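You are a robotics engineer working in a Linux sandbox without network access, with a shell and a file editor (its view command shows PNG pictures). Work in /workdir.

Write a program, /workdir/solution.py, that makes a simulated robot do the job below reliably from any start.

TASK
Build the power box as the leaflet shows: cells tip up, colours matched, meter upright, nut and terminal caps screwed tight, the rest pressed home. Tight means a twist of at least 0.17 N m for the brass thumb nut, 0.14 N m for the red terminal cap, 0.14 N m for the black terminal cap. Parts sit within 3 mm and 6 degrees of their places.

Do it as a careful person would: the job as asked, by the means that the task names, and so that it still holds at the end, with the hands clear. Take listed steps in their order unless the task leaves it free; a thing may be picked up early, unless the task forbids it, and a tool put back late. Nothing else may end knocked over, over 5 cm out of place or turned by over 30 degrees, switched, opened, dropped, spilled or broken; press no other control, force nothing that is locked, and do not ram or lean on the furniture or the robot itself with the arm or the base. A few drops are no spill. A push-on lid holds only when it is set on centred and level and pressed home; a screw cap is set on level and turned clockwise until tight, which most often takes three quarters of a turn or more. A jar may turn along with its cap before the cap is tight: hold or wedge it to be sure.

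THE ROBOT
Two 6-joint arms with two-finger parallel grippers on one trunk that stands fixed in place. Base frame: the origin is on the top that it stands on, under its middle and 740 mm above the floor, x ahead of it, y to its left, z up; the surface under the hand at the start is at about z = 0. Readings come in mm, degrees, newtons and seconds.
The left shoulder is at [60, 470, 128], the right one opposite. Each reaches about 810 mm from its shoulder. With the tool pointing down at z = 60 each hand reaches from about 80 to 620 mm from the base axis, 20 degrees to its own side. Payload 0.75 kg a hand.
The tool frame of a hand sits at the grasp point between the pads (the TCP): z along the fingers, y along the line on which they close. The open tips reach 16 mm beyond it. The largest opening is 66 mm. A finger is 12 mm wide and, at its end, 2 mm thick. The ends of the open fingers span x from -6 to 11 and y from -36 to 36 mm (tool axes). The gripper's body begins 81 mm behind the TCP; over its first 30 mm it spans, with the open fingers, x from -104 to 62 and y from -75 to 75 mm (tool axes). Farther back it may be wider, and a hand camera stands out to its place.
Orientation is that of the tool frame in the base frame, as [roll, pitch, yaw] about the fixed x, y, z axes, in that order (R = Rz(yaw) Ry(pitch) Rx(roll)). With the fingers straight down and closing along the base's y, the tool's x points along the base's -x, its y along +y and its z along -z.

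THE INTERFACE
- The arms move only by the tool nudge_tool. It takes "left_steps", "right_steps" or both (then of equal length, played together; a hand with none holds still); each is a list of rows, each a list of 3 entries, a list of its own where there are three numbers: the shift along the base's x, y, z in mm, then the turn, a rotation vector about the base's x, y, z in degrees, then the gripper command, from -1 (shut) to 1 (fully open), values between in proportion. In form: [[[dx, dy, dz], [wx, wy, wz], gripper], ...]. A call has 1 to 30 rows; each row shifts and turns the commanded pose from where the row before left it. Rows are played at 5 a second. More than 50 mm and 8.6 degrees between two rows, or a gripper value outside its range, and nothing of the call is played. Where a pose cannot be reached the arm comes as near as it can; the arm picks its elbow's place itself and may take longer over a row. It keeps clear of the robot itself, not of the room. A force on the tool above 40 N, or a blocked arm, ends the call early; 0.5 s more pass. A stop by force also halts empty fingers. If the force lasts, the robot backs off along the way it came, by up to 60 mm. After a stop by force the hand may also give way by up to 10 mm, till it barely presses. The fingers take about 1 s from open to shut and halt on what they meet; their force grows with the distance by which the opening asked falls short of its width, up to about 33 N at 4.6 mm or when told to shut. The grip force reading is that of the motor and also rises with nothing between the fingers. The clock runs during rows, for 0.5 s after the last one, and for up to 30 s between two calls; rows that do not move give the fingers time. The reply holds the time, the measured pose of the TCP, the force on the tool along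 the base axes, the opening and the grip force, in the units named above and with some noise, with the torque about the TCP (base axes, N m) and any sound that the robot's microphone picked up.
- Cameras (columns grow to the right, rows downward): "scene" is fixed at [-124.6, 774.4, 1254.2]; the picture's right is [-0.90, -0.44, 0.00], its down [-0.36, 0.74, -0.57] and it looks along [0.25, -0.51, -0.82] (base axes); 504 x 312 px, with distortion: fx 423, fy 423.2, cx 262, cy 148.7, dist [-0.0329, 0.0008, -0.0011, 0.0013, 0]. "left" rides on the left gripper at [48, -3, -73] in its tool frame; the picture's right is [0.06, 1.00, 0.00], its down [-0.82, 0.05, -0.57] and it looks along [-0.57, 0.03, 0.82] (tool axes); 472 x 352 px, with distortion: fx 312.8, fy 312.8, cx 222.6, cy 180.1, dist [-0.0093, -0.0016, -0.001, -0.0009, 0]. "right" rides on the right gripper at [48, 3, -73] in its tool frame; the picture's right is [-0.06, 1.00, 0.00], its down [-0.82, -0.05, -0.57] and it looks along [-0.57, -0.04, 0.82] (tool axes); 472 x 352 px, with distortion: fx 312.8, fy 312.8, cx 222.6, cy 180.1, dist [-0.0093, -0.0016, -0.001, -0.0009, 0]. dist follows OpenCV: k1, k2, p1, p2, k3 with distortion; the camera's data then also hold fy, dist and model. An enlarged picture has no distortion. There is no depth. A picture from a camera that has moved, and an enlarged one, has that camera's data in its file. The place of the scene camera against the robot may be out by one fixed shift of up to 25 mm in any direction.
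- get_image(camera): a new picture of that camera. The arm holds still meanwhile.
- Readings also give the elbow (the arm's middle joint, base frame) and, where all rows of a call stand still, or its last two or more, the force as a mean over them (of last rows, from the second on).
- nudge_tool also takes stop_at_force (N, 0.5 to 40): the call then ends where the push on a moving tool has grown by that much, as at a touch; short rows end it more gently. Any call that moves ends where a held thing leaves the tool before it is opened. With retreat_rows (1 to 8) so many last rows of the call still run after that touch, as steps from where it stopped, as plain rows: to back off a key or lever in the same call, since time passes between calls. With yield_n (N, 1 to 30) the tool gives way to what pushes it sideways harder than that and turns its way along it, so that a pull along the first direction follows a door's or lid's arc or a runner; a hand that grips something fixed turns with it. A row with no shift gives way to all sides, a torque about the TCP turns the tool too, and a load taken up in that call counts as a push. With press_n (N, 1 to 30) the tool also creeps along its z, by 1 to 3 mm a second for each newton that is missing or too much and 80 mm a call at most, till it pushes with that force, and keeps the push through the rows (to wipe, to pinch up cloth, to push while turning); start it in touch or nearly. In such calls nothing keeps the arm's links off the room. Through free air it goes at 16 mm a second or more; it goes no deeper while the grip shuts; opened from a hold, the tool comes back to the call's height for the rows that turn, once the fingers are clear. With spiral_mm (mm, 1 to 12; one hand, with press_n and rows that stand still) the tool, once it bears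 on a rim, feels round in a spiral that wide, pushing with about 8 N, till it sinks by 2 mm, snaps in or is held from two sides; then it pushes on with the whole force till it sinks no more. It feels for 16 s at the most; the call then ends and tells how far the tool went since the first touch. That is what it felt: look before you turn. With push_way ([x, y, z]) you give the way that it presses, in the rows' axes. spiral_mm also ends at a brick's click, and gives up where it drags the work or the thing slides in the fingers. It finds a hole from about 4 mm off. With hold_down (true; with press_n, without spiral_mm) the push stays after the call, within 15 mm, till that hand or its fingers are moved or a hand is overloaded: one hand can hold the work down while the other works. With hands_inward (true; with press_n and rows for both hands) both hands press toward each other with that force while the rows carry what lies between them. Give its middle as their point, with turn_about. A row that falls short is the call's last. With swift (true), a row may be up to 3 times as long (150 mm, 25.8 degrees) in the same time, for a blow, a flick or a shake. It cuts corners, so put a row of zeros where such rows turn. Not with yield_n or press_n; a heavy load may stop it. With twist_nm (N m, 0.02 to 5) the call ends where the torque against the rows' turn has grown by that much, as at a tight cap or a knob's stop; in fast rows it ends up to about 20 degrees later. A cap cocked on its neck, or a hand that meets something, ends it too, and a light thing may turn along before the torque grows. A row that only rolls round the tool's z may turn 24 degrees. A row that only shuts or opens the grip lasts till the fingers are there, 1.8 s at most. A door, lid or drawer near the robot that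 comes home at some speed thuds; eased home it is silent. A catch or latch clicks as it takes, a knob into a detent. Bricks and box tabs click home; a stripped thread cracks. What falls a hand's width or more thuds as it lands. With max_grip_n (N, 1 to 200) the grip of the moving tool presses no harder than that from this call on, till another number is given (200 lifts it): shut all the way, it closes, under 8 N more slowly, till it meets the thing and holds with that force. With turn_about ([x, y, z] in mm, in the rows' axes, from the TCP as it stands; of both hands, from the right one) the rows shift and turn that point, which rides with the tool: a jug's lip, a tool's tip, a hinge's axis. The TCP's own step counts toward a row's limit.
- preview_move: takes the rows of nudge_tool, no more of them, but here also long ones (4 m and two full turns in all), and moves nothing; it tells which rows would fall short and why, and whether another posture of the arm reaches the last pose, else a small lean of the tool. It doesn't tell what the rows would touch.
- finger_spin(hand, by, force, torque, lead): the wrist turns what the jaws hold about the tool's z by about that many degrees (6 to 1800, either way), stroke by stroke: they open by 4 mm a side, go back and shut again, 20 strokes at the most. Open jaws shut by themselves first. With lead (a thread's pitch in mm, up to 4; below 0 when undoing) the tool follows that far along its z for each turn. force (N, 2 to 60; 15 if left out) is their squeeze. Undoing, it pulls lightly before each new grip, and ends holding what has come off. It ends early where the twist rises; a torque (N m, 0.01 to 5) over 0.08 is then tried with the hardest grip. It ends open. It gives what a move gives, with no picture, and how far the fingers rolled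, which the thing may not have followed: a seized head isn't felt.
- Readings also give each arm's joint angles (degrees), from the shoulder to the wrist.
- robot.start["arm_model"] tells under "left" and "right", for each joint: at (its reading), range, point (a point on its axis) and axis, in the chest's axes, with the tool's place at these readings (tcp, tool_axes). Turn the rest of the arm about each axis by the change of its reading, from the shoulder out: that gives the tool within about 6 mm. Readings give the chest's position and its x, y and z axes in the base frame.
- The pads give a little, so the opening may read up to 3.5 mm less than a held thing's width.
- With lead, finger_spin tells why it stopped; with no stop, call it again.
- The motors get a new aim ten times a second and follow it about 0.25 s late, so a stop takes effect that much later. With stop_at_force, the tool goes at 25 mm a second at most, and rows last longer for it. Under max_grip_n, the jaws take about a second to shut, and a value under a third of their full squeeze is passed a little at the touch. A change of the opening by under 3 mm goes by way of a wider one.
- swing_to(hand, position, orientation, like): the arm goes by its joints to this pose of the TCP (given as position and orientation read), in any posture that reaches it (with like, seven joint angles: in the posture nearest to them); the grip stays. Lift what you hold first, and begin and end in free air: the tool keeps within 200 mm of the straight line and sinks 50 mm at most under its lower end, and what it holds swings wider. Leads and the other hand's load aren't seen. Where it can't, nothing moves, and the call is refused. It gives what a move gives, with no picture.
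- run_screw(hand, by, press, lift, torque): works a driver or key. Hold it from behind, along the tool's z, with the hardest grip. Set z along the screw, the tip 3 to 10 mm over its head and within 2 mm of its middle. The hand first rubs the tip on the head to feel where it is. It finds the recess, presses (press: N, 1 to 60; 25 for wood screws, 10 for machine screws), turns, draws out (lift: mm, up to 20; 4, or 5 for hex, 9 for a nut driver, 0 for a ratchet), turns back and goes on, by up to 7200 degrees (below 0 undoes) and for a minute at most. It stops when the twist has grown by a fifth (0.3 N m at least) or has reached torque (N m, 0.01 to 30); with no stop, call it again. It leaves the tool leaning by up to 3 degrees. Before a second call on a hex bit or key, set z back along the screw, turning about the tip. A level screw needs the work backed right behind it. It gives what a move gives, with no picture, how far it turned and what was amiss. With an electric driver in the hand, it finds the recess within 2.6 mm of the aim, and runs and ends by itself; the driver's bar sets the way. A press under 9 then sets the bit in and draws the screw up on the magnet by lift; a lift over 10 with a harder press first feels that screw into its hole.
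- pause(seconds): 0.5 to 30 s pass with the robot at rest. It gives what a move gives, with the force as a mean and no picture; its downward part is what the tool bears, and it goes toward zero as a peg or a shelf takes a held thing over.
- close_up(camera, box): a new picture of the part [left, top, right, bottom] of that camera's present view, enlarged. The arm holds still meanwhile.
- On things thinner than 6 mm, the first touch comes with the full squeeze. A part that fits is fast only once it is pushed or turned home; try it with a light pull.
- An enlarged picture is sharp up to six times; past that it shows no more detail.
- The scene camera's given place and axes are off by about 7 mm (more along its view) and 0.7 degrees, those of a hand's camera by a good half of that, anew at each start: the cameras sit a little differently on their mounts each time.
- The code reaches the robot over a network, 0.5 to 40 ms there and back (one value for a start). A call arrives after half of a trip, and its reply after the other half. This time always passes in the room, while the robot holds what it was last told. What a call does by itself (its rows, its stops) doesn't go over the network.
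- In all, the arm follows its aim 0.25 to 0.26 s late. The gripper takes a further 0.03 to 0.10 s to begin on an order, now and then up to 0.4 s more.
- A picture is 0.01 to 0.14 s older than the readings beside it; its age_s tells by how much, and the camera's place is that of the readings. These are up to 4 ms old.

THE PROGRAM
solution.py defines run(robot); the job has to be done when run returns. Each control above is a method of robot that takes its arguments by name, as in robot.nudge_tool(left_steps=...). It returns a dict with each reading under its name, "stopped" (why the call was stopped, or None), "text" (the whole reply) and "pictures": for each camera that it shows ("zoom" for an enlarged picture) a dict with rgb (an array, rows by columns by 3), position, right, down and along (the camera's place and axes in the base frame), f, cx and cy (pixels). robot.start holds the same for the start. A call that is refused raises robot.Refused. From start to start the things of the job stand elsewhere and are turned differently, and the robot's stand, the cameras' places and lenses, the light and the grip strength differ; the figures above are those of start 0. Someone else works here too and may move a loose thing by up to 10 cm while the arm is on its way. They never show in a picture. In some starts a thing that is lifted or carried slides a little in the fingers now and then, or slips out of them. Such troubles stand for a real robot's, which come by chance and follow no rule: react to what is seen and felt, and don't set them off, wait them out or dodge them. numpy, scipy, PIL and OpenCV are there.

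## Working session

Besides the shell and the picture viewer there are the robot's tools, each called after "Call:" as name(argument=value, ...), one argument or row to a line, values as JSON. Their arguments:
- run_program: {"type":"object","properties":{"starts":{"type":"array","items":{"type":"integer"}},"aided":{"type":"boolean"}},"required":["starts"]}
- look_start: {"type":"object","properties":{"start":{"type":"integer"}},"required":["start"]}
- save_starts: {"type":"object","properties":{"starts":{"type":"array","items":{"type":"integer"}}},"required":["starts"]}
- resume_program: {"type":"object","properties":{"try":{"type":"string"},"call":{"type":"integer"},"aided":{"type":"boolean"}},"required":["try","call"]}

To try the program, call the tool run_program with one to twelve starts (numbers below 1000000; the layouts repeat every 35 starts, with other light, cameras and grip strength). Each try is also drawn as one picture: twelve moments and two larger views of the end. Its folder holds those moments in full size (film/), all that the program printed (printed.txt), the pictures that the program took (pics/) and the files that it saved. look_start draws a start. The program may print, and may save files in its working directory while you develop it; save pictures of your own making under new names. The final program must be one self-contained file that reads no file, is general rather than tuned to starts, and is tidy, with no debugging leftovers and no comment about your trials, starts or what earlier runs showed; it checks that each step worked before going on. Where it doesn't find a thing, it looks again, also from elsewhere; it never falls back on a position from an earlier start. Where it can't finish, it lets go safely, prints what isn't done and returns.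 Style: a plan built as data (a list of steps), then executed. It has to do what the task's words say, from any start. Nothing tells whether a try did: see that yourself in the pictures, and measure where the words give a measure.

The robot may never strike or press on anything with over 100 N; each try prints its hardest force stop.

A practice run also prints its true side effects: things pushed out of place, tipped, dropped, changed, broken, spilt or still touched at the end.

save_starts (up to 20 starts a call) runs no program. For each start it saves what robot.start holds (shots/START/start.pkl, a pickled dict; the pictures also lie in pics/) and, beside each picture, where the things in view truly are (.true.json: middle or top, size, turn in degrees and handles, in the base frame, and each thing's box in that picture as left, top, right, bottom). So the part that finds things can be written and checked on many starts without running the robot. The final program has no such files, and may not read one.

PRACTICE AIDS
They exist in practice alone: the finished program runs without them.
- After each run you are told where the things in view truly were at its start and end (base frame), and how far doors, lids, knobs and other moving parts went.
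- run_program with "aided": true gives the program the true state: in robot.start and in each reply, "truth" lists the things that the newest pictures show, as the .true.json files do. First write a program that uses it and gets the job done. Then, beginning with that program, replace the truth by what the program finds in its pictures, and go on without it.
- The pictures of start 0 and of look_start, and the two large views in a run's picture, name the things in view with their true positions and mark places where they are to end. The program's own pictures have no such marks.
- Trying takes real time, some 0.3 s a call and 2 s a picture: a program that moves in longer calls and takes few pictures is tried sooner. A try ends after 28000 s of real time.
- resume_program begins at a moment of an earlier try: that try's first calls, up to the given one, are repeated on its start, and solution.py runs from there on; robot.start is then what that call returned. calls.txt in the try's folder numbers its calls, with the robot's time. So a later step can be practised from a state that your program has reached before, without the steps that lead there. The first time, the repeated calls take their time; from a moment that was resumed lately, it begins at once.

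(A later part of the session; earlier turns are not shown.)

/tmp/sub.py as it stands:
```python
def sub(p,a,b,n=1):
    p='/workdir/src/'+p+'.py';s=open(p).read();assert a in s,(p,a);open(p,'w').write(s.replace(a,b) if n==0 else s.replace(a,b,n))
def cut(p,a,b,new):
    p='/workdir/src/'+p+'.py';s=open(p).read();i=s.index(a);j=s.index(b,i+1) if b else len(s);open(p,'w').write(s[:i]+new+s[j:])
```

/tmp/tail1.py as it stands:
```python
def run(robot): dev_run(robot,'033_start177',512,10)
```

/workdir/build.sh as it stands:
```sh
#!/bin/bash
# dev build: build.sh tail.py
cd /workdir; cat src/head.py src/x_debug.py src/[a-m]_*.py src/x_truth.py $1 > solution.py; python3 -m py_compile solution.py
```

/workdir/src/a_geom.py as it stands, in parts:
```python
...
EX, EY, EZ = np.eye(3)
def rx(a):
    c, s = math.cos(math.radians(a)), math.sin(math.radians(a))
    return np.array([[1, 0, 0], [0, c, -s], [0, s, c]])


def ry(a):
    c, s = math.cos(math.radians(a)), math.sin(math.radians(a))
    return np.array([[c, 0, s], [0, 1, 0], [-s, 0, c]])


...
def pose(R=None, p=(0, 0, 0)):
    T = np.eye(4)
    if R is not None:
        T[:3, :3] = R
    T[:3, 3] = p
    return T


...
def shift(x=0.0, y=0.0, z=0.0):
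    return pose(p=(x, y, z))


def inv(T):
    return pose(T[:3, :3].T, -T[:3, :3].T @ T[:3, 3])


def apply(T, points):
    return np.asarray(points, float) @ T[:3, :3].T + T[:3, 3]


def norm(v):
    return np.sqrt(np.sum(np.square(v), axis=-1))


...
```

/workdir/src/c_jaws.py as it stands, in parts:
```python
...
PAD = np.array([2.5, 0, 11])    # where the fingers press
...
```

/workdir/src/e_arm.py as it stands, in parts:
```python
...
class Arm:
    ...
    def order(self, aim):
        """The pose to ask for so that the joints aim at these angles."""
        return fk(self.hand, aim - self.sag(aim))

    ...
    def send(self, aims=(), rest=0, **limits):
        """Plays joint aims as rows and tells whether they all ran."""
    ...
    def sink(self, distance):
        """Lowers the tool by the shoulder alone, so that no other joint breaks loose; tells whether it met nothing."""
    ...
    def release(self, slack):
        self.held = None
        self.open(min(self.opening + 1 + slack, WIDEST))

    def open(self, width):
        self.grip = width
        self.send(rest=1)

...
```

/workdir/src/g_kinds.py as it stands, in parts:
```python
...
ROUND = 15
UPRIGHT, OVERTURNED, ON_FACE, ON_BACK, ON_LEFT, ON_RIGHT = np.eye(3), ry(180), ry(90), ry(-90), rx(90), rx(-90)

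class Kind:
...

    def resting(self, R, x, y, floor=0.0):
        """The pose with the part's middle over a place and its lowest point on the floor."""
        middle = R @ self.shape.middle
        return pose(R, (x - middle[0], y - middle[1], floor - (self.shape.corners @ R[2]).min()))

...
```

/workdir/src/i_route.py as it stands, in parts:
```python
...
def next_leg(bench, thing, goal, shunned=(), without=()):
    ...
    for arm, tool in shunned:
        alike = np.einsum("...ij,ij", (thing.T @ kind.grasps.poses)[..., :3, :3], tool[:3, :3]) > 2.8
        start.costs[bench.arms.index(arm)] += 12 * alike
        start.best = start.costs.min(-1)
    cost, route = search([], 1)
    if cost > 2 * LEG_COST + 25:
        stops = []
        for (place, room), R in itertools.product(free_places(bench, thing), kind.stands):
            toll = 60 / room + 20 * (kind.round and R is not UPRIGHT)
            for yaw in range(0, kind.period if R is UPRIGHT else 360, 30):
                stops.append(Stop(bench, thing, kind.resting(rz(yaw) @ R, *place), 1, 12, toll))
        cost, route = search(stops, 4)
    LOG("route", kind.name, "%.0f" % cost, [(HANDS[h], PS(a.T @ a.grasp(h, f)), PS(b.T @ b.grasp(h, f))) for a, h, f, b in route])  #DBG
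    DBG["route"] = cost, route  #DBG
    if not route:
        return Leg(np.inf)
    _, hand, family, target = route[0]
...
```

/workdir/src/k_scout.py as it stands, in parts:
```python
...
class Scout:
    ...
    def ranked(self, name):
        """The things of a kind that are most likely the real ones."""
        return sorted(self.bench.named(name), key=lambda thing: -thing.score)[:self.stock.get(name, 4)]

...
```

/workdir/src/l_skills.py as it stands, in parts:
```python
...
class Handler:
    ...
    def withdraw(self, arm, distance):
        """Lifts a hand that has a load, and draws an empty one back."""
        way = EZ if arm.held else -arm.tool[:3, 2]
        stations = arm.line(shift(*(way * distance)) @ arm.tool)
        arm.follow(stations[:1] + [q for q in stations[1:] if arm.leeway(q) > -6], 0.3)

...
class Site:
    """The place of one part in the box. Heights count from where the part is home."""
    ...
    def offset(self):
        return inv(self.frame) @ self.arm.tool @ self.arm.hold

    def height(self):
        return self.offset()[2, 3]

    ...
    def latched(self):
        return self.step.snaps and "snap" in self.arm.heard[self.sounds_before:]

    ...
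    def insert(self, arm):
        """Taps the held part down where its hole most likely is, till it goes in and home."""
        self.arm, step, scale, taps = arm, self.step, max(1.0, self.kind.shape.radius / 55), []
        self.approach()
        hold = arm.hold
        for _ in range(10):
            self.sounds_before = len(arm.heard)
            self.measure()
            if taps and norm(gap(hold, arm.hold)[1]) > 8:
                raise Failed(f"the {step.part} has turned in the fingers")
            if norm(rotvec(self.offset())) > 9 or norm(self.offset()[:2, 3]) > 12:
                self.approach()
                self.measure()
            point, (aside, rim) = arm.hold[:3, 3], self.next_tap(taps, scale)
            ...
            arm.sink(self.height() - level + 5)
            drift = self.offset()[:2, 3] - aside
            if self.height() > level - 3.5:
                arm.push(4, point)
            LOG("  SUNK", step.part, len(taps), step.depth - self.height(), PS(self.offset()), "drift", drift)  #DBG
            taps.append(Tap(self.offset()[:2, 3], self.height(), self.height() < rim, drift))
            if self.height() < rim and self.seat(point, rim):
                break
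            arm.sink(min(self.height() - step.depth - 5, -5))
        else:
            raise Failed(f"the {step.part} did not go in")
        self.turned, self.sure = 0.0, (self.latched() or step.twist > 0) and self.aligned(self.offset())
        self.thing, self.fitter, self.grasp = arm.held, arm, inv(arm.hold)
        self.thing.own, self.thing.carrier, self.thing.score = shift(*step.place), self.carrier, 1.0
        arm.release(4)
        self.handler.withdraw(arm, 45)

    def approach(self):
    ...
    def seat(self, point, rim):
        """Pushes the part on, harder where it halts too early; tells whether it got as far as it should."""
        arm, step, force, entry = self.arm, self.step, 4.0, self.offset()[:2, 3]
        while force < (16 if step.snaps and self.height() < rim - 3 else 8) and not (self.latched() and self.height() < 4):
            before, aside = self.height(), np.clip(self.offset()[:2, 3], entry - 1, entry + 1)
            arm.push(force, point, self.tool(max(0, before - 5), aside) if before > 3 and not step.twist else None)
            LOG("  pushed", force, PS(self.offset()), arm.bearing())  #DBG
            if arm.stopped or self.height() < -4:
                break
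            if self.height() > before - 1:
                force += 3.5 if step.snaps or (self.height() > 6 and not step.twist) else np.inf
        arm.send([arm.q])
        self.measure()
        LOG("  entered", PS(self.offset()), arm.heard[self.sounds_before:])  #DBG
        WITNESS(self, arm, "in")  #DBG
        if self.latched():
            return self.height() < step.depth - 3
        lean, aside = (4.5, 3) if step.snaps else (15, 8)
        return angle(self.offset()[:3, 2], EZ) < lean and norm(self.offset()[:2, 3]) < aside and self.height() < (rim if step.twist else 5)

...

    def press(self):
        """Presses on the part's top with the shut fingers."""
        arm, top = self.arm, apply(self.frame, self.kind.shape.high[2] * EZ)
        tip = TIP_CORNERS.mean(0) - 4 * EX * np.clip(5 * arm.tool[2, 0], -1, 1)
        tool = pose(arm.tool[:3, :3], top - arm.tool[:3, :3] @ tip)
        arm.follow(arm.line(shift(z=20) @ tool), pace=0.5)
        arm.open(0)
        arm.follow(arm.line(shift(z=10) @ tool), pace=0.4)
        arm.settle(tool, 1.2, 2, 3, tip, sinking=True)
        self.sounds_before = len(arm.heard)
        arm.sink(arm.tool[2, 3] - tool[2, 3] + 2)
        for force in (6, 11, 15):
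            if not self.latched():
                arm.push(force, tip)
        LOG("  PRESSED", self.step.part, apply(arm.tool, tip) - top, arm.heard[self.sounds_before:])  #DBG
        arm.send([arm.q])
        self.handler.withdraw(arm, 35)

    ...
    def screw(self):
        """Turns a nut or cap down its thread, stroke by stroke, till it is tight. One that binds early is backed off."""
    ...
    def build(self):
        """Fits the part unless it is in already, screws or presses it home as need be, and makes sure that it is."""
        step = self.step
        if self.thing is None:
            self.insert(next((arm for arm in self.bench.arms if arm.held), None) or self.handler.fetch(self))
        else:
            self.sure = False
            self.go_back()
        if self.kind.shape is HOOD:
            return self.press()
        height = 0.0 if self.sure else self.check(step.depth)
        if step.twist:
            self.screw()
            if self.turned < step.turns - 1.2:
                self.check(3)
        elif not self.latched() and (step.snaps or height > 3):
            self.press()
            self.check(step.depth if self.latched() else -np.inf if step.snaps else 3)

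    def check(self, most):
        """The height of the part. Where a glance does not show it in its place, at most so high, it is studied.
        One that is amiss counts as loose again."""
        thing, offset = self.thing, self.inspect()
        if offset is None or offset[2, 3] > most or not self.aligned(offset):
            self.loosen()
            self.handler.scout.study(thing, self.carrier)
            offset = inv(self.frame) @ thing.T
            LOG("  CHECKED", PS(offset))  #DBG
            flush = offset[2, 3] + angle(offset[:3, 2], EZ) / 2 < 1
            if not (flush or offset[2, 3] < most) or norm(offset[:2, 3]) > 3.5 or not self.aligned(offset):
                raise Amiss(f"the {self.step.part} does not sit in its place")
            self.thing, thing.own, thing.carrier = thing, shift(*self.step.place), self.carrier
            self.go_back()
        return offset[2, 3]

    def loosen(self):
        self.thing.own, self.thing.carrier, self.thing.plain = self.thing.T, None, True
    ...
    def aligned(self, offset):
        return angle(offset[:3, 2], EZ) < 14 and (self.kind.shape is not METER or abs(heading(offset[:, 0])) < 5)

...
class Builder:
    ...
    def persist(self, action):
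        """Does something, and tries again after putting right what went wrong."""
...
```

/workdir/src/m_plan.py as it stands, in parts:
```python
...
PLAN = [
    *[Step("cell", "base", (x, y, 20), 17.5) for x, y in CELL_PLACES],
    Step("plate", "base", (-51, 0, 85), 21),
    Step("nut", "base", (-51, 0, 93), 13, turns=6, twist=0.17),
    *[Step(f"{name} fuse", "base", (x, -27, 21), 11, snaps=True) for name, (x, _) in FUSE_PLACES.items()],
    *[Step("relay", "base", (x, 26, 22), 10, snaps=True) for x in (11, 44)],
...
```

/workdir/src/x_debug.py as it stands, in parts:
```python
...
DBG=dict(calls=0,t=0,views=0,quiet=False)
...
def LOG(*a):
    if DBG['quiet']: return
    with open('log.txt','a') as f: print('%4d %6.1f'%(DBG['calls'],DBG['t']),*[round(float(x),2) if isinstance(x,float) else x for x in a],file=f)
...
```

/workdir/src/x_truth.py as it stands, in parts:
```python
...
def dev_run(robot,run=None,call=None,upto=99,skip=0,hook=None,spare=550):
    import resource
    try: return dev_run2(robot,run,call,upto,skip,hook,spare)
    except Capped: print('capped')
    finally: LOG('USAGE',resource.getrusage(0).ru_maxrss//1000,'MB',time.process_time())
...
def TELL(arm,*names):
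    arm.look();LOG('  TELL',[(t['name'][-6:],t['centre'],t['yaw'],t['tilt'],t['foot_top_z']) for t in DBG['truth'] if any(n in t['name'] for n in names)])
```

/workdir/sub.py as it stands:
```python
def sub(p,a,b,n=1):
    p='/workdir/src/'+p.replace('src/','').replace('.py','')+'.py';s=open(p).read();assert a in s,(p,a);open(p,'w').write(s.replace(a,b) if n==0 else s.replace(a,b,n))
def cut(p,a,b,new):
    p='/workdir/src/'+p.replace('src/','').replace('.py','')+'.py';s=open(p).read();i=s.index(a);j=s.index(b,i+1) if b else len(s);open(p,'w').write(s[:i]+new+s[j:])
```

```bash
cd /workdir && cat > /tmp/e.py <<'E'
exec(open('/workdir/sub.py').read())
f='l_skills'
sub(f,'''        self.approach()
        hold = arm.hold
''','''        if norm(self.offset()[:3, 3]) > 6 or not self.aligned(self.offset()):
            self.approach()
        hold = arm.hold
''')
sub(f,'''till it goes in and home."""''','''till it goes in and home or sticks fast."""''')
sub(f,'''            arm.sink(min(self.height() - step.depth - 5, -5))
''','''            arm.sink(min(self.height() - step.depth - 5, -5))
            if self.height() < min(rim, 6):
                LOG("  STUCK")  #DBG
                arm.send([arm.q])
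                break
''')
sub(f,'''        while force < (16 if step.snaps and self.height() < rim - 3 else 8) and not (self.latched() and self.height() < 4):
''','''        firm = step.snaps and norm(apply(inv(arm.hold), PAD)[:2]) < 8
        while force < (16 if firm and self.height() < rim - 3 else 8) and not (self.latched() and self.height() < 4):
''')
sub(f,'''"""Pushes the part on, harder where it halts too early; tells whether it got as far as it should."""''','''"""Pushes the part on, harder where it halts too early unless an off-centre hold would wedge it.
        Tells whether it got as far as it should."""''')
sub(f,'''    def press(self):
        """Presses on the part's top with the shut fingers."""
        arm, top = self.arm, apply(self.frame, self.kind.shape.high[2] * EZ)
''','''    def press(self, offset=pose()):
        """Presses on the part's top with the shut fingers, at its high side if it leans."""
        arm, high = self.arm, self.kind.shape.high
        top = apply(self.frame, [*np.clip(-30 * offset[:2, 2], -0.8, 0.8) * np.maximum(high[:2] - 8, 0), high[2]])
''')
cut(f,'''        height = 0.0 if self.sure''','''    def check(self''','''        offset = pose() if self.sure else self.check(step.depth)
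        if step.twist:
            self.screw()
            if self.turned < step.turns - 1.2:
                self.check(3)
        elif not self.latched() and (step.snaps or offset[2, 3] > 3):
            self.press(offset)
            if step.snaps and not self.latched():
                self.press(self.check(step.depth))
            self.check(step.depth if self.latched() else -np.inf if step.snaps else 3)

''')
sub(f,'''"""The height of the part. Where''','''"""The pose of the part from home. Where''')
sub(f,'''        return offset[2, 3]

    def loosen''','''        return offset

    def loosen''')
sub('g_kinds','''    def resting(self''','''    def shaky(self, R):
        """Tells whether the part may tip from its blade, or roll off, when it is laid down so."""
        return self.shape.prisms[1].a < 2 if R is UPRIGHT else self.round

    def resting(self''')
sub('i_route','toll = 60 / room + 20 * (kind.round and R is not UPRIGHT)','toll = 60 / room + kind.shaky(R) * (20 if kind.round else 70)')
sub('g_kinds','UPRIGHT, OVERTURNED, ON_FACE, ON_BACK, ON_LEFT, ON_RIGHT = np.eye(3), ry(180), ry(90), ry(-90), rx(90), rx(-90)','UPRIGHT, OVERTURNED, ON_FACE, ON_SIDE = np.eye(3), ry(180), ry(90), rx(90)')
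sub('g_kinds','ON_LEFT','ON_SIDE',0)
E
./py /tmp/e.py && grep -n ON_LEFT src/*.py; echo "def run(robot): dev_run(robot,'033_start201',736,14)" > /tmp/tail1.py && ./build.sh /tmp/tail1.py; grep -n "def state" -A14 dev.py
```

```text
130:def state(run,call):
131-    d=[d for d in each(f'/workdir/runs/{run}/states.pkl') if d['calls']<=call][-1]
132-    arms=[Arm.__new__(Arm) for _ in range(2)];B=Bench(arms)
133-    T=B.things=[Thing(KINDS[t['kind']],t['own']) for t in d['things']];get=lambda i:None if i is None else T[i]
134-    for t,s in zip(T,d['things']): vars(t).update(s,kind=t.kind,carrier=get(s['carrier']))
135-    vars(B).update(d['bench'])
136-    for a,s in zip(arms,d['arms']): a.bias=np.eye(4);a.wall=250 if s['hand']=='left' else -470-B.low[1];vars(a).update(s,held=get(s['held']))
137-    return B
```

Call:
resume_program(
  try="033_start201",
  call=736,
  aided=true,
)

```text
start 201: the program ran to its end; ended at 933 s after 58 calls; force stops 0; side effects: none; picture: runs/035_start201/film.png
truly, at the start (base frame, mm): power box base middle [342.0, -34.0, 53.0], turned -158.0 degrees; battery cell middle [553.0, 268.0, 33.0], turned -56.0 degrees; battery cell middle [130.0, 365.0, 33.0], turned -2.0 degrees; battery cell middle [473.0, 273.0, 9.0], turned -90.0 degrees; battery cell middle [383.0, 103.0, 33.0], turned 118.0 degrees; battery cell middle [104.0, -53.0, 33.0], turned 141.0 degrees; battery cell middle [180.0, 21.0, 33.0], turned -33.0 degrees; contact plate middle [284.0, -251.0, 14.0], turned -114.0 degrees; brass thumb nut middle [204.0, -193.0, 8.0], turned 17.0 degrees; red fuse middle [146.0, 114.0, 17.0], turned 52.0 degrees; blue fuse middle [134.0, 257.0, 17.0], turned 174.0 degrees; yellow fuse middle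 [129.0, 65.0, 17.0], turned -63.0 degrees; relay middle [322.0, 389.0, 18.0], turned 172.0 degrees; relay middle [485.0, 151.0, 13.0], turned -75.0 degrees; finned charger middle [211.0, 209.0, 8.0], turned 145.0 degrees; power box hood middle [423.0, -263.0, 68.0], turned -85.0 degrees
truly, at the end (base frame, mm): power box base middle [309.0, -42.0, 53.0], turned -160.0 degrees; battery cell middle [372.0, 10.0, 52.0], turned -64.0 degrees; battery cell middle [342.0, -59.0, 52.0], turned -172.0 degrees; battery cell middle [323.0, -8.0, 52.0], turned -179.0 degrees; battery cell middle [347.0, 0.0, 52.0], turned 98.0 degrees; battery cell middle [366.0, -50.0, 52.0], turned 116.0 degrees; battery cell middle [390.0, -41.0, 52.0], turned -66.0 degrees; contact plate middle [356.0, -25.0, 89.0], turned -160.0 degrees; brass thumb nut middle [356.0, -25.0, 100.0], turned -35.0 degrees; red fuse middle [294.0, -20.0, 38.0], turned 21.0 degrees; blue fuse middle [274.0, -27.0, 38.0], turned 20.0 degrees; yellow fuse middle [254.0, -33.0, 38.0], turned -160.0 degrees; relay middle [307.0, -71.0, 40.0], turned 110.0 degrees; relay middle [276.0, -82.0, 40.0], turned -69.0 degrees; finned charger middle [233.0, -69.0, 49.0], turned 21.0 degrees; power box hood middle [423.0, -263.0, 68.0], turned -85.0 degrees
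```

```bash
cd /workdir && ./st 035; cat > mk.sh <<'E'
cat > /tmp/tail1.py <<F
def hook(B):
    arm=B.arms[0];arm.aim=arm.q.copy();arm.parked=False;arm.axis=arm.order(arm.aim)[:3,2]
    site=Site(B.handler,PLAN[13]);site.arm=site.fitter=arm;t=site.thing=B.scout.ranked('charger')[0]
    t.own,t.carrier,t.score=shift(*site.step.place),site.carrier,1.
    site.grasp=inv(site.frame)@arm.tool;site.sounds_before=len(arm.heard)
    arm.release(4);B.handler.withdraw(arm,45)
    B.persist(site.build);TELL(arm,'charger')
def run(robot): dev_run(robot,'$1',$2,0,hook=hook)
F
./build.sh /tmp/tail1.py
E
bash mk.sh 033_start201 818
```

```text
035_start201: | cha@738 Pt end@794
```

Call:
resume_program(
  try="033_start201",
  call=818,
  aided=true,
)

```text
start 201: the program ran to its end; ended at 980 s after 26 calls; force stops 1, the hardest at 40 N; side effects: none; picture: runs/036_start201/film.png
truly, at the start (base frame, mm): power box base middle [342.0, -34.0, 53.0], turned -158.0 degrees; battery cell middle [553.0, 268.0, 33.0], turned -56.0 degrees; battery cell middle [130.0, 365.0, 33.0], turned -2.0 degrees; battery cell middle [473.0, 273.0, 9.0], turned -90.0 degrees; battery cell middle [383.0, 103.0, 33.0], turned 118.0 degrees; battery cell middle [104.0, -53.0, 33.0], turned 141.0 degrees; battery cell middle [180.0, 21.0, 33.0], turned -33.0 degrees; contact plate middle [284.0, -251.0, 14.0], turned -114.0 degrees; brass thumb nut middle [204.0, -193.0, 8.0], turned 17.0 degrees; red fuse middle [146.0, 114.0, 17.0], turned 52.0 degrees; blue fuse middle [134.0, 257.0, 17.0], turned 174.0 degrees; yellow fuse middle [129.0, 65.0, 17.0], turned -63.0 degrees; relay middle [322.0, 389.0, 18.0], turned 172.0 degrees; relay middle [485.0,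 151.0, 13.0], turned -75.0 degrees; finned charger middle [211.0, 209.0, 8.0], turned 145.0 degrees; power box hood middle [423.0, -263.0, 68.0], turned -85.0 degrees
truly, at the end (base frame, mm): power box base middle [306.0, -38.0, 53.0], turned -162.0 degrees; battery cell middle [371.0, 12.0, 52.0], turned -66.0 degrees; battery cell middle [339.0, -56.0, 52.0], turned -174.0 degrees; battery cell middle [322.0, -5.0, 52.0], turned 179.0 degrees; battery cell middle [347.0, 3.0, 52.0], turned 96.0 degrees; battery cell middle [363.0, -48.0, 52.0], turned 114.0 degrees; battery cell middle [388.0, -40.0, 52.0], turned -68.0 degrees; contact plate middle [355.0, -23.0, 89.0], turned -162.0 degrees; brass thumb nut middle [355.0, -22.0, 100.0], turned -38.0 degrees; red fuse middle [292.0, -15.0, 38.0], turned 18.0 degrees; blue fuse middle [272.0, -21.0, 38.0], turned 18.0 degrees; yellow fuse middle [252.0, -27.0, 38.0], turned -162.0 degrees; relay middle [304.0, -66.0, 40.0], turned 108.0 degrees; relay middle [273.0, -76.0, 40.0], turned -72.0 degrees; finned charger middle [230.0, -62.0, 49.0], turned 19.0 degrees; power box hood middle [423.0, -263.0, 68.0], turned -85.0 degrees
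```

```bash
cd /workdir && Q=1 X='travel|sink |TRUTH|sight' ./rng 036_201 0 2000
```

```text
823 > r{14} [ 436.27 -526.83 347.8 ] F [13.4 -6.4 10.5] M [0.13, 0.26, 0.16] w 28.8 0.1 STOP stopped in row 7 (right hand): the force on the tool passed its limit at 40 N
823 TROUBLE the right arm was stopped: stopped in row 7 (right hand): the force on the tool passed its limit at 40 N (the readings are from after the stop); the commanded
831 INSPECT charger view 3 0.38 205 [0.3 0.2 3.4 | 0.5 0.1 1.0]
837 > l{2} [231.7 -65.49 94.1 ] F [ 0.2 -1.2 16.4] M [-0.05, -0.08, -0.02] w 0.0 25.5 heard: snap
837 PRESSED charger [ 0.59 -0.23 1.97] ['snap']
841 INSPECT charger view 5 0.53 137 [0.2 0.4 0.3 | 1.0 -0.4 0.6]
842 TELL [('harger', [230.0, -62.0, 49.0], 19.0, 0, [21.0, 76.0])]
844 END ['snap', 'snap', 'snap', 'snap', 'snap', 'snap'] 0
844 USAGE 120 MB 1.52
```

```bash
cd /workdir && sed -i 's/^    site=Site(B.handler,PLAN\[13\])/    o=B.arms[1];o.aim=o.q.copy();o.parked=True\n&/' mk.sh && bash mk.sh 033_start201 910
```

```text
(no output)
```

Call:
resume_program(
  try="033_start201",
  call=910,
  aided=true,
)

```text
start 201: the program ran to its end; ended at 1128 s after 30 calls; force stops 1, the hardest at 40 N; side effects: none; picture: runs/037_start201/film.png
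truly, at the start (base frame, mm): power box base middle [342.0, -34.0, 53.0], turned -158.0 degrees; battery cell middle [553.0, 268.0, 33.0], turned -56.0 degrees; battery cell middle [130.0, 365.0, 33.0], turned -2.0 degrees; battery cell middle [473.0, 273.0, 9.0], turned -90.0 degrees; battery cell middle [383.0, 103.0, 33.0], turned 118.0 degrees; battery cell middle [104.0, -53.0, 33.0], turned 141.0 degrees; battery cell middle [180.0, 21.0, 33.0], turned -33.0 degrees; contact plate middle [284.0, -251.0, 14.0], turned -114.0 degrees; brass thumb nut middle [204.0, -193.0, 8.0], turned 17.0 degrees; red fuse middle [146.0, 114.0, 17.0], turned 52.0 degrees; blue fuse middle [134.0, 257.0, 17.0], turned 174.0 degrees; yellow fuse middle [129.0, 65.0, 17.0], turned -63.0 degrees; relay middle [322.0, 389.0, 18.0], turned 172.0 degrees; relay middle [485.0, 151.0, 13.0], turned -75.0 degrees; finned charger middle [211.0, 209.0, 8.0], turned 145.0 degrees; power box hood middle [423.0, -263.0, 68.0], turned -85.0 degrees
truly, at the end (base frame, mm): power box base middle [300.0, -25.0, 53.0], turned -167.0 degrees; battery cell middle [369.0, 19.0, 52.0], turned -71.0 degrees; battery cell middle [331.0, -45.0, 52.0], turned -179.0 degrees; battery cell middle [319.0, 7.0, 52.0], turned 174.0 degrees; battery cell middle [344.0, 13.0, 52.0], turned 91.0 degrees; battery cell middle [356.0, -39.0, 52.0], turned 109.0 degrees; battery cell middle [381.0, -34.0, 52.0], turned -73.0 degrees; contact plate middle [350.0, -14.0, 89.0], turned -167.0 degrees; brass thumb nut middle [350.0, -13.0, 100.0], turned -42.0 degrees; red fuse middle [288.0, 0.0, 38.0], turned 13.0 degrees; blue fuse middle [268.0, -5.0, 38.0], turned 13.0 degrees; yellow fuse middle [247.0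, -9.0, 38.0], turned -167.0 degrees; relay middle [295.0, -52.0, 40.0], turned 103.0 degrees; relay middle [263.0, -60.0, 40.0], turned -77.0 degrees; finned charger middle [222.0, -43.0, 49.0], turned -166.0 degrees; power box hood middle [423.0, -263.0, 68.0], turned -85.0 degrees
```

```bash
cd /workdir && Q=1 X='travel|sink |TRUTH|sight' ./rng 037_201 0 2000; Q=1 X='travel|sink |sight|gauge' W=140 ./rng 033_180 923 1040
```

```text
916 TROUBLE the base has been moved 
920 follow 2 0.6 [300.0 -22.0 0.0 | 0.2 0.0 -166.2] was [307.8 -39.7 0.3 | -0.1 -0.0 -158.9]
926 INSPECT charger view 6 0.52 615 [-0.0 1.7 2.2 | 3.7 -0.2 -0.0]
933 > l{2} [226.63 -57.61 94.76] F [-0.5 0.1 8.3] M [-0.43, -0.14, 0.14] w 0.0 25.5 heard: snap
933 PRESSED charger [ 0.93 -1.94 2.97] ['snap']
937 INSPECT charger view 8 0.58 288 [-0.3 -0.9 1.5 | -2.0 0.2 0.6]
938 TELL [('harger', [222.0, -43.0, 49.0], -166.0, 1, [21.0, 78.0])]
940 END ['snap', 'snap', 'snap', 'snap', 'snap', 'snap'] 0
940 USAGE 150 MB 2.2
923 ===== 19 black cap
923 route black cap 42 [('right', '[405.2 -154.4 20.5 | 179.7 -9.1 152.0]', '[298.9 -18.5 137.7 | 180.0 -8.4 94.4]')]
925 locate black cap view 341 0.64 1.0 known 0.65 best black cap 0.7 [ 1.94 -0.44 0.06 -0.25 -0.65 1.64] [403.6 -152.8 0.1 | -0.0 -0.7 3.6]
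929 between view 342 0.56 1.0 [-0.12 0.03 0.21 1.19 -0.44 -2.41]
930 gripped 23.8 of 24
941 over [0.4 -0.1 15.1 | -0.2 -0.5 -0.3] [0. 0.] 9.0
945 SUNK black cap 0 0.56 [1.3 -0.1 11.4 | -0.1 -0.9 -0.3] drift [0.37 0.73]
956 over [0.9 -0.6 27.4 | 0.8 0.5 -0.2] [-0.37 -0.24] 9.0
960 SUNK black cap 1 1.91 [0.3 0.4 10.1 | 0.1 -1.0 -0.2] drift [0.31 1.26]
969 over [-0.4 -0.8 26.9 | 0.9 1.2 -0.1] [-1.17 -0.75] 9.0
973 SUNK black cap 2 0.8 [0.2 -1.0 11.2 | -0.0 -0.3 -0.4] drift [0.09 0.06]
979 over [-0.5 -0.9 26.5 | 1.1 1.2 -0.2] [-1.15 -0.41] 9.0
983 SUNK black cap 3 0.7 [0.2 -1.5 11.3 | 0.3 -0.4 -0.4] drift [-0.08 -0.6 ]
994 over [-1.3 -0.4 31.4 | 1.8 1.8 -0.2] [-1.12 -0.24] 9.0
996 SUNK black cap 4 0.81 [-1.5 0.5 11.2 | 0.7 -0.1 -0.1] drift [-0.69 0.61]
1001 over [-1.3 -0.8 20.1 | 1.3 0.9 0.2] [-1. -0.8] 9.0
1004 SUNK black cap 5 0.5 [-2.0 -0.3 11.5 | 1.1 0.3 -0.1] drift [-1.55 0.67]
1009 over [-0.8 -0.7 21.1 | 1.7 1.1 -0.1] [-0.56 -0.84] 9.0
1013 SUNK black cap 6 2.87 [-0.1 -0.4 9.1 | 1.0 -0.1 -0.3] drift [-0.39 0.54]
1024 over [2.3 -0.6 21.5 | 2.2 0.1 -0.2] [ 2.72 -0.11] 9.0
1028 SUNK black cap 7 1.8 [-0.0 -0.4 10.2 | 1.8 -0.2 0.4] drift [-2.83 -0.26]
1033 over [3.0 0.3 22.9 | 1.3 1.4 0.1] [2.89 0.2 ] 9.0
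1037 SUNK black cap 8 -0.11 [1.4 0.3 12.1 | 0.7 0.8 0.1] drift [-1.28 0.18]
```

```bash
cd /workdir && X='travel' W=140 ./rng 033_180 1007 1014;  Q=1 X='travel' W=140 ./rng 033_180 1038 1062; grep -h -E "SUNK (red|black) cap|SUNK nut|SUNK knob" runs/03[03]_*/log.txt | sed -E 's/.*SUNK (red |black )?([a-z]+) ([0-9]) ([-0-9.]+).*/\2 \4/' | awk '{k=$1" "int($2+10.5)-10;c[k]++} END{for(k in c) print k,c[k]}' | sort -k1,1 -k2,2n | tr '\n' ';'
```

```text
1007 sight view 359 0.52 245 [-0.15 0.03 -0.16 -0.03 0.02 0.02] [275.0 -86.5 11.3 | 0.1 -0.3 -86.3]
1009 over [-0.8 -0.7 21.1 | 1.7 1.1 -0.1] [-0.56 -0.84] 9.0
1010 > r{4} [299.65 -17.42 149.06] F [ -6.5 -11.9 -1.3] M [0.31, -0.08, -0.05] w 23.8 25.9 
1010 sink 14.13 left 4.46 bearing 1.49
1011 > r{2} [299.75 -17.42 148.96] F [-3.1 -5.4 2.3] M [0.02, -0.12, -0.01] w 23.8 26.1 
1011 sink 4.46 left 4.36 bearing 1.85
1012 > r{2} [299.85 -17.62 148.76] F [-0.2 -1.8 6.2] M [-0.32, 0.08, 0.05] w 23.8 25.9 
1012 sink 4.36 left 4.16 bearing 3.73
1013 > r{2} [299.85 -18.41 146.83] F [ 6. 10.3 6. ] M [-0.16, 0.17, 0.05] w 23.8 25.9 
1013 SUNK black cap 6 2.87 [-0.1 -0.4 9.1 | 1.0 -0.1 -0.3] drift [-0.39 0.54]
1014 > r{3} [299.32 -19.16 158.01] F [ 3.7 6.1 -3.7] M [0.31, -0.13, -0.01] w 23.8 25.7 
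1014 sink -7.87 left 3.31 bearing -10.2
1038 sink -5 left 5.28 bearing -9.98
1039 gauge view 364 0.71 [-0. 0.08 0. -0. 0. -0.13]
1040 sight view 365 0.58 253 [0.02 0.17 0.29 0.08 0. 0.03] [275.1 -86.7 11.4 | 0.2 -0.4 -86.2]
1048 over [3.8 -0.9 21.9 | 1.4 1.1 -0.0] [ 3.22 -0.29] 9.0
1049 sink 14.88 left 5.43 bearing 1.06
1050 sink 5.43 left 4.28 bearing 0.09
1051 sink 4.28 left 1.28 bearing 0.07
1051 SUNK black cap 9 3.73 [-0.6 0.8 8.3 | 1.1 0.7 -0.2] drift [-3.81 1.11]
1052 pushed 4.0 [0.1 0.0 6.6 | 0.9 0.6 -0.2] -2.71
1053 pushed 4.0 [-0.0 0.2 5.3 | 0.9 0.6 -0.2] -3.04
1054 > r{2} [299.38 -18.71 142.16] F [4.8 9.1 7. ] M [-0.21, -0.06, 0.01] w 23.8 26.1 heard: pop
1054 pushed 4.0 [-0.1 -0.8 4.4 | 0.9 0.5 -0.1] -0.61
1056 gauge view 366 0.69 [ 0.08 0. -0. -0. -0.33 -0.25]
1057 sight view 367 0.46 187 [-0.47 -0.15 0.39 0.19 -0.02 -0.02] [274.7 -86.5 11.6 | 0.2 -0.2 -86.2]
1057 entered [-0.5 -0.5 3.9 | 0.8 -0.0 0.2] ['pop']
1062 sight view 368 0.54 221 [-1.28 -0.27 -1.39 -0.12 0.45 0.62] [273.3 -87.2 10.5 | -0.2 -0.3 -85.6]
cap 0 2;cap 1 6;cap 2 12;cap 3 4;cap 4 7;cap 5 12;cap 6 14;cap 7 6;cap 8 7;knob -1 2;knob 0 2;knob 1 4;knob 2 2;knob 3 1;knob 4 3;knob 5 5;knob 6 9;knob 7 1;knob 8 2;nut -2 1;nut -1 1;nut 0 1;nut 1 1;nut 2 3;nut 4 8;nut 5 3;nut 6 8;nut 7 4;nut 8 1;
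```

```bash
cd /workdir && ls && wc -l src/*.py && cat build.sh && cat src/m_plan.py
```

```text
__pycache__
bak
base.pkl
build.sh
cal11.pkl
cal11.py
calib.py
ch.py
ch2.py
clut.py
clut2.py
det.py
det2.py
detrep.py
detshow.py
dev.py
dims.py
drift.py
ends
ent.py
fake.py
far.py
fric.py
kc.py
kc2.py
kin.pkl
km.py
lg
maps.py
mk.sh
mont.py
mp.py
names.py
near.py
pics
plot.py
pushes
py
rng
routes.py
runs
scr.py
sg.py
sg2.py
sg3.py
shots
solution.py
src
st
start0
stats.py
stitch.py
stu.py
sub.py
sv.py
taps
tp.py
tr.py
trk.py
trk2.py
v.py
   142 src/a_geom.py
   134 src/b_shape.py
    58 src/c_jaws.py
    57 src/c_parts.py
   307 src/d_vision.py
   291 src/e_arm.py
    71 src/f_calib.py
    97 src/g_kinds.py
   132 src/h_bench.py
    14 src/head.py
   123 src/i_route.py
   223 src/j_find.py
   279 src/k_scout.py
    37 src/kin0.py
   609 src/l_skills.py
    38 src/m_plan.py
   128 src/old_geom.py
    24 src/x_debug.py
    54 src/x_simple.py
    81 src/x_truth.py
  2899 total
#!/bin/bash
# dev build: build.sh tail.py
cd /workdir; cat src/head.py src/x_debug.py src/[a-m]_*.py src/x_truth.py $1 > solution.py; python3 -m py_compile solution.py
# ---------------------------------------------------------------- the plan

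# Each part goes onto the base or the hood, at a place in that one's frame, by a guided way of some depth.
# It snaps home, or is screwed on by about so many turns up to a twist in N m, or just sits there.
Step = namedtuple("Step", "part onto place depth snaps turns twist", defaults=(False, 0, 0.0))

PLAN = [
    *[Step("cell", "base", (x, y, 20), 17.5) for x, y in CELL_PLACES],
    Step("plate", "base", (-51, 0, 85), 21),
    Step("nut", "base", (-51, 0, 93), 13, turns=6, twist=0.17),
    *[Step(f"{name} fuse", "base", (x, -27, 21), 11, snaps=True) for name, (x, _) in FUSE_PLACES.items()],
    *[Step("relay", "base", (x, 26, 22), 10, snaps=True) for x in (11, 44)],
    Step("charger", "base", (80, 0, 20), 12, snaps=True),
    Step("hood", "base", (0, 0, 12), 8, snaps=True),
    Step("knob", "hood", (36, 0, 104), 12, snaps=True),
    Step("outlet", "hood", (74, -28, 90), 14, snaps=True),
    Step("meter", "hood", (74, 28, 90), 14, snaps=True),
    Step("red cap", "hood", (-70, -30, 107), 12, turns=4, twist=0.14),
    Step("black cap", "hood", (-70, 30, 107), 12, turns=4, twist=0.14),
]



def run(robot):
    builder, done = Builder(robot), 0
    try:
        builder.persist(builder.prepare)
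        for step in PLAN:
            builder.carry_out(step)
            done += 1
        builder.persist(builder.finish)
        print("The power box is built.")
    except TROUBLES as trouble:
        print(f"Stopped: {trouble}. Not done: " + ", ".join([step.part for step in PLAN[done:]] + ["the last press on the hood"]))
    try:
        builder.persist(builder.stand_back)
    except TROUBLES as trouble:
        print(f"The hands could not be taken back: {trouble}.")
```

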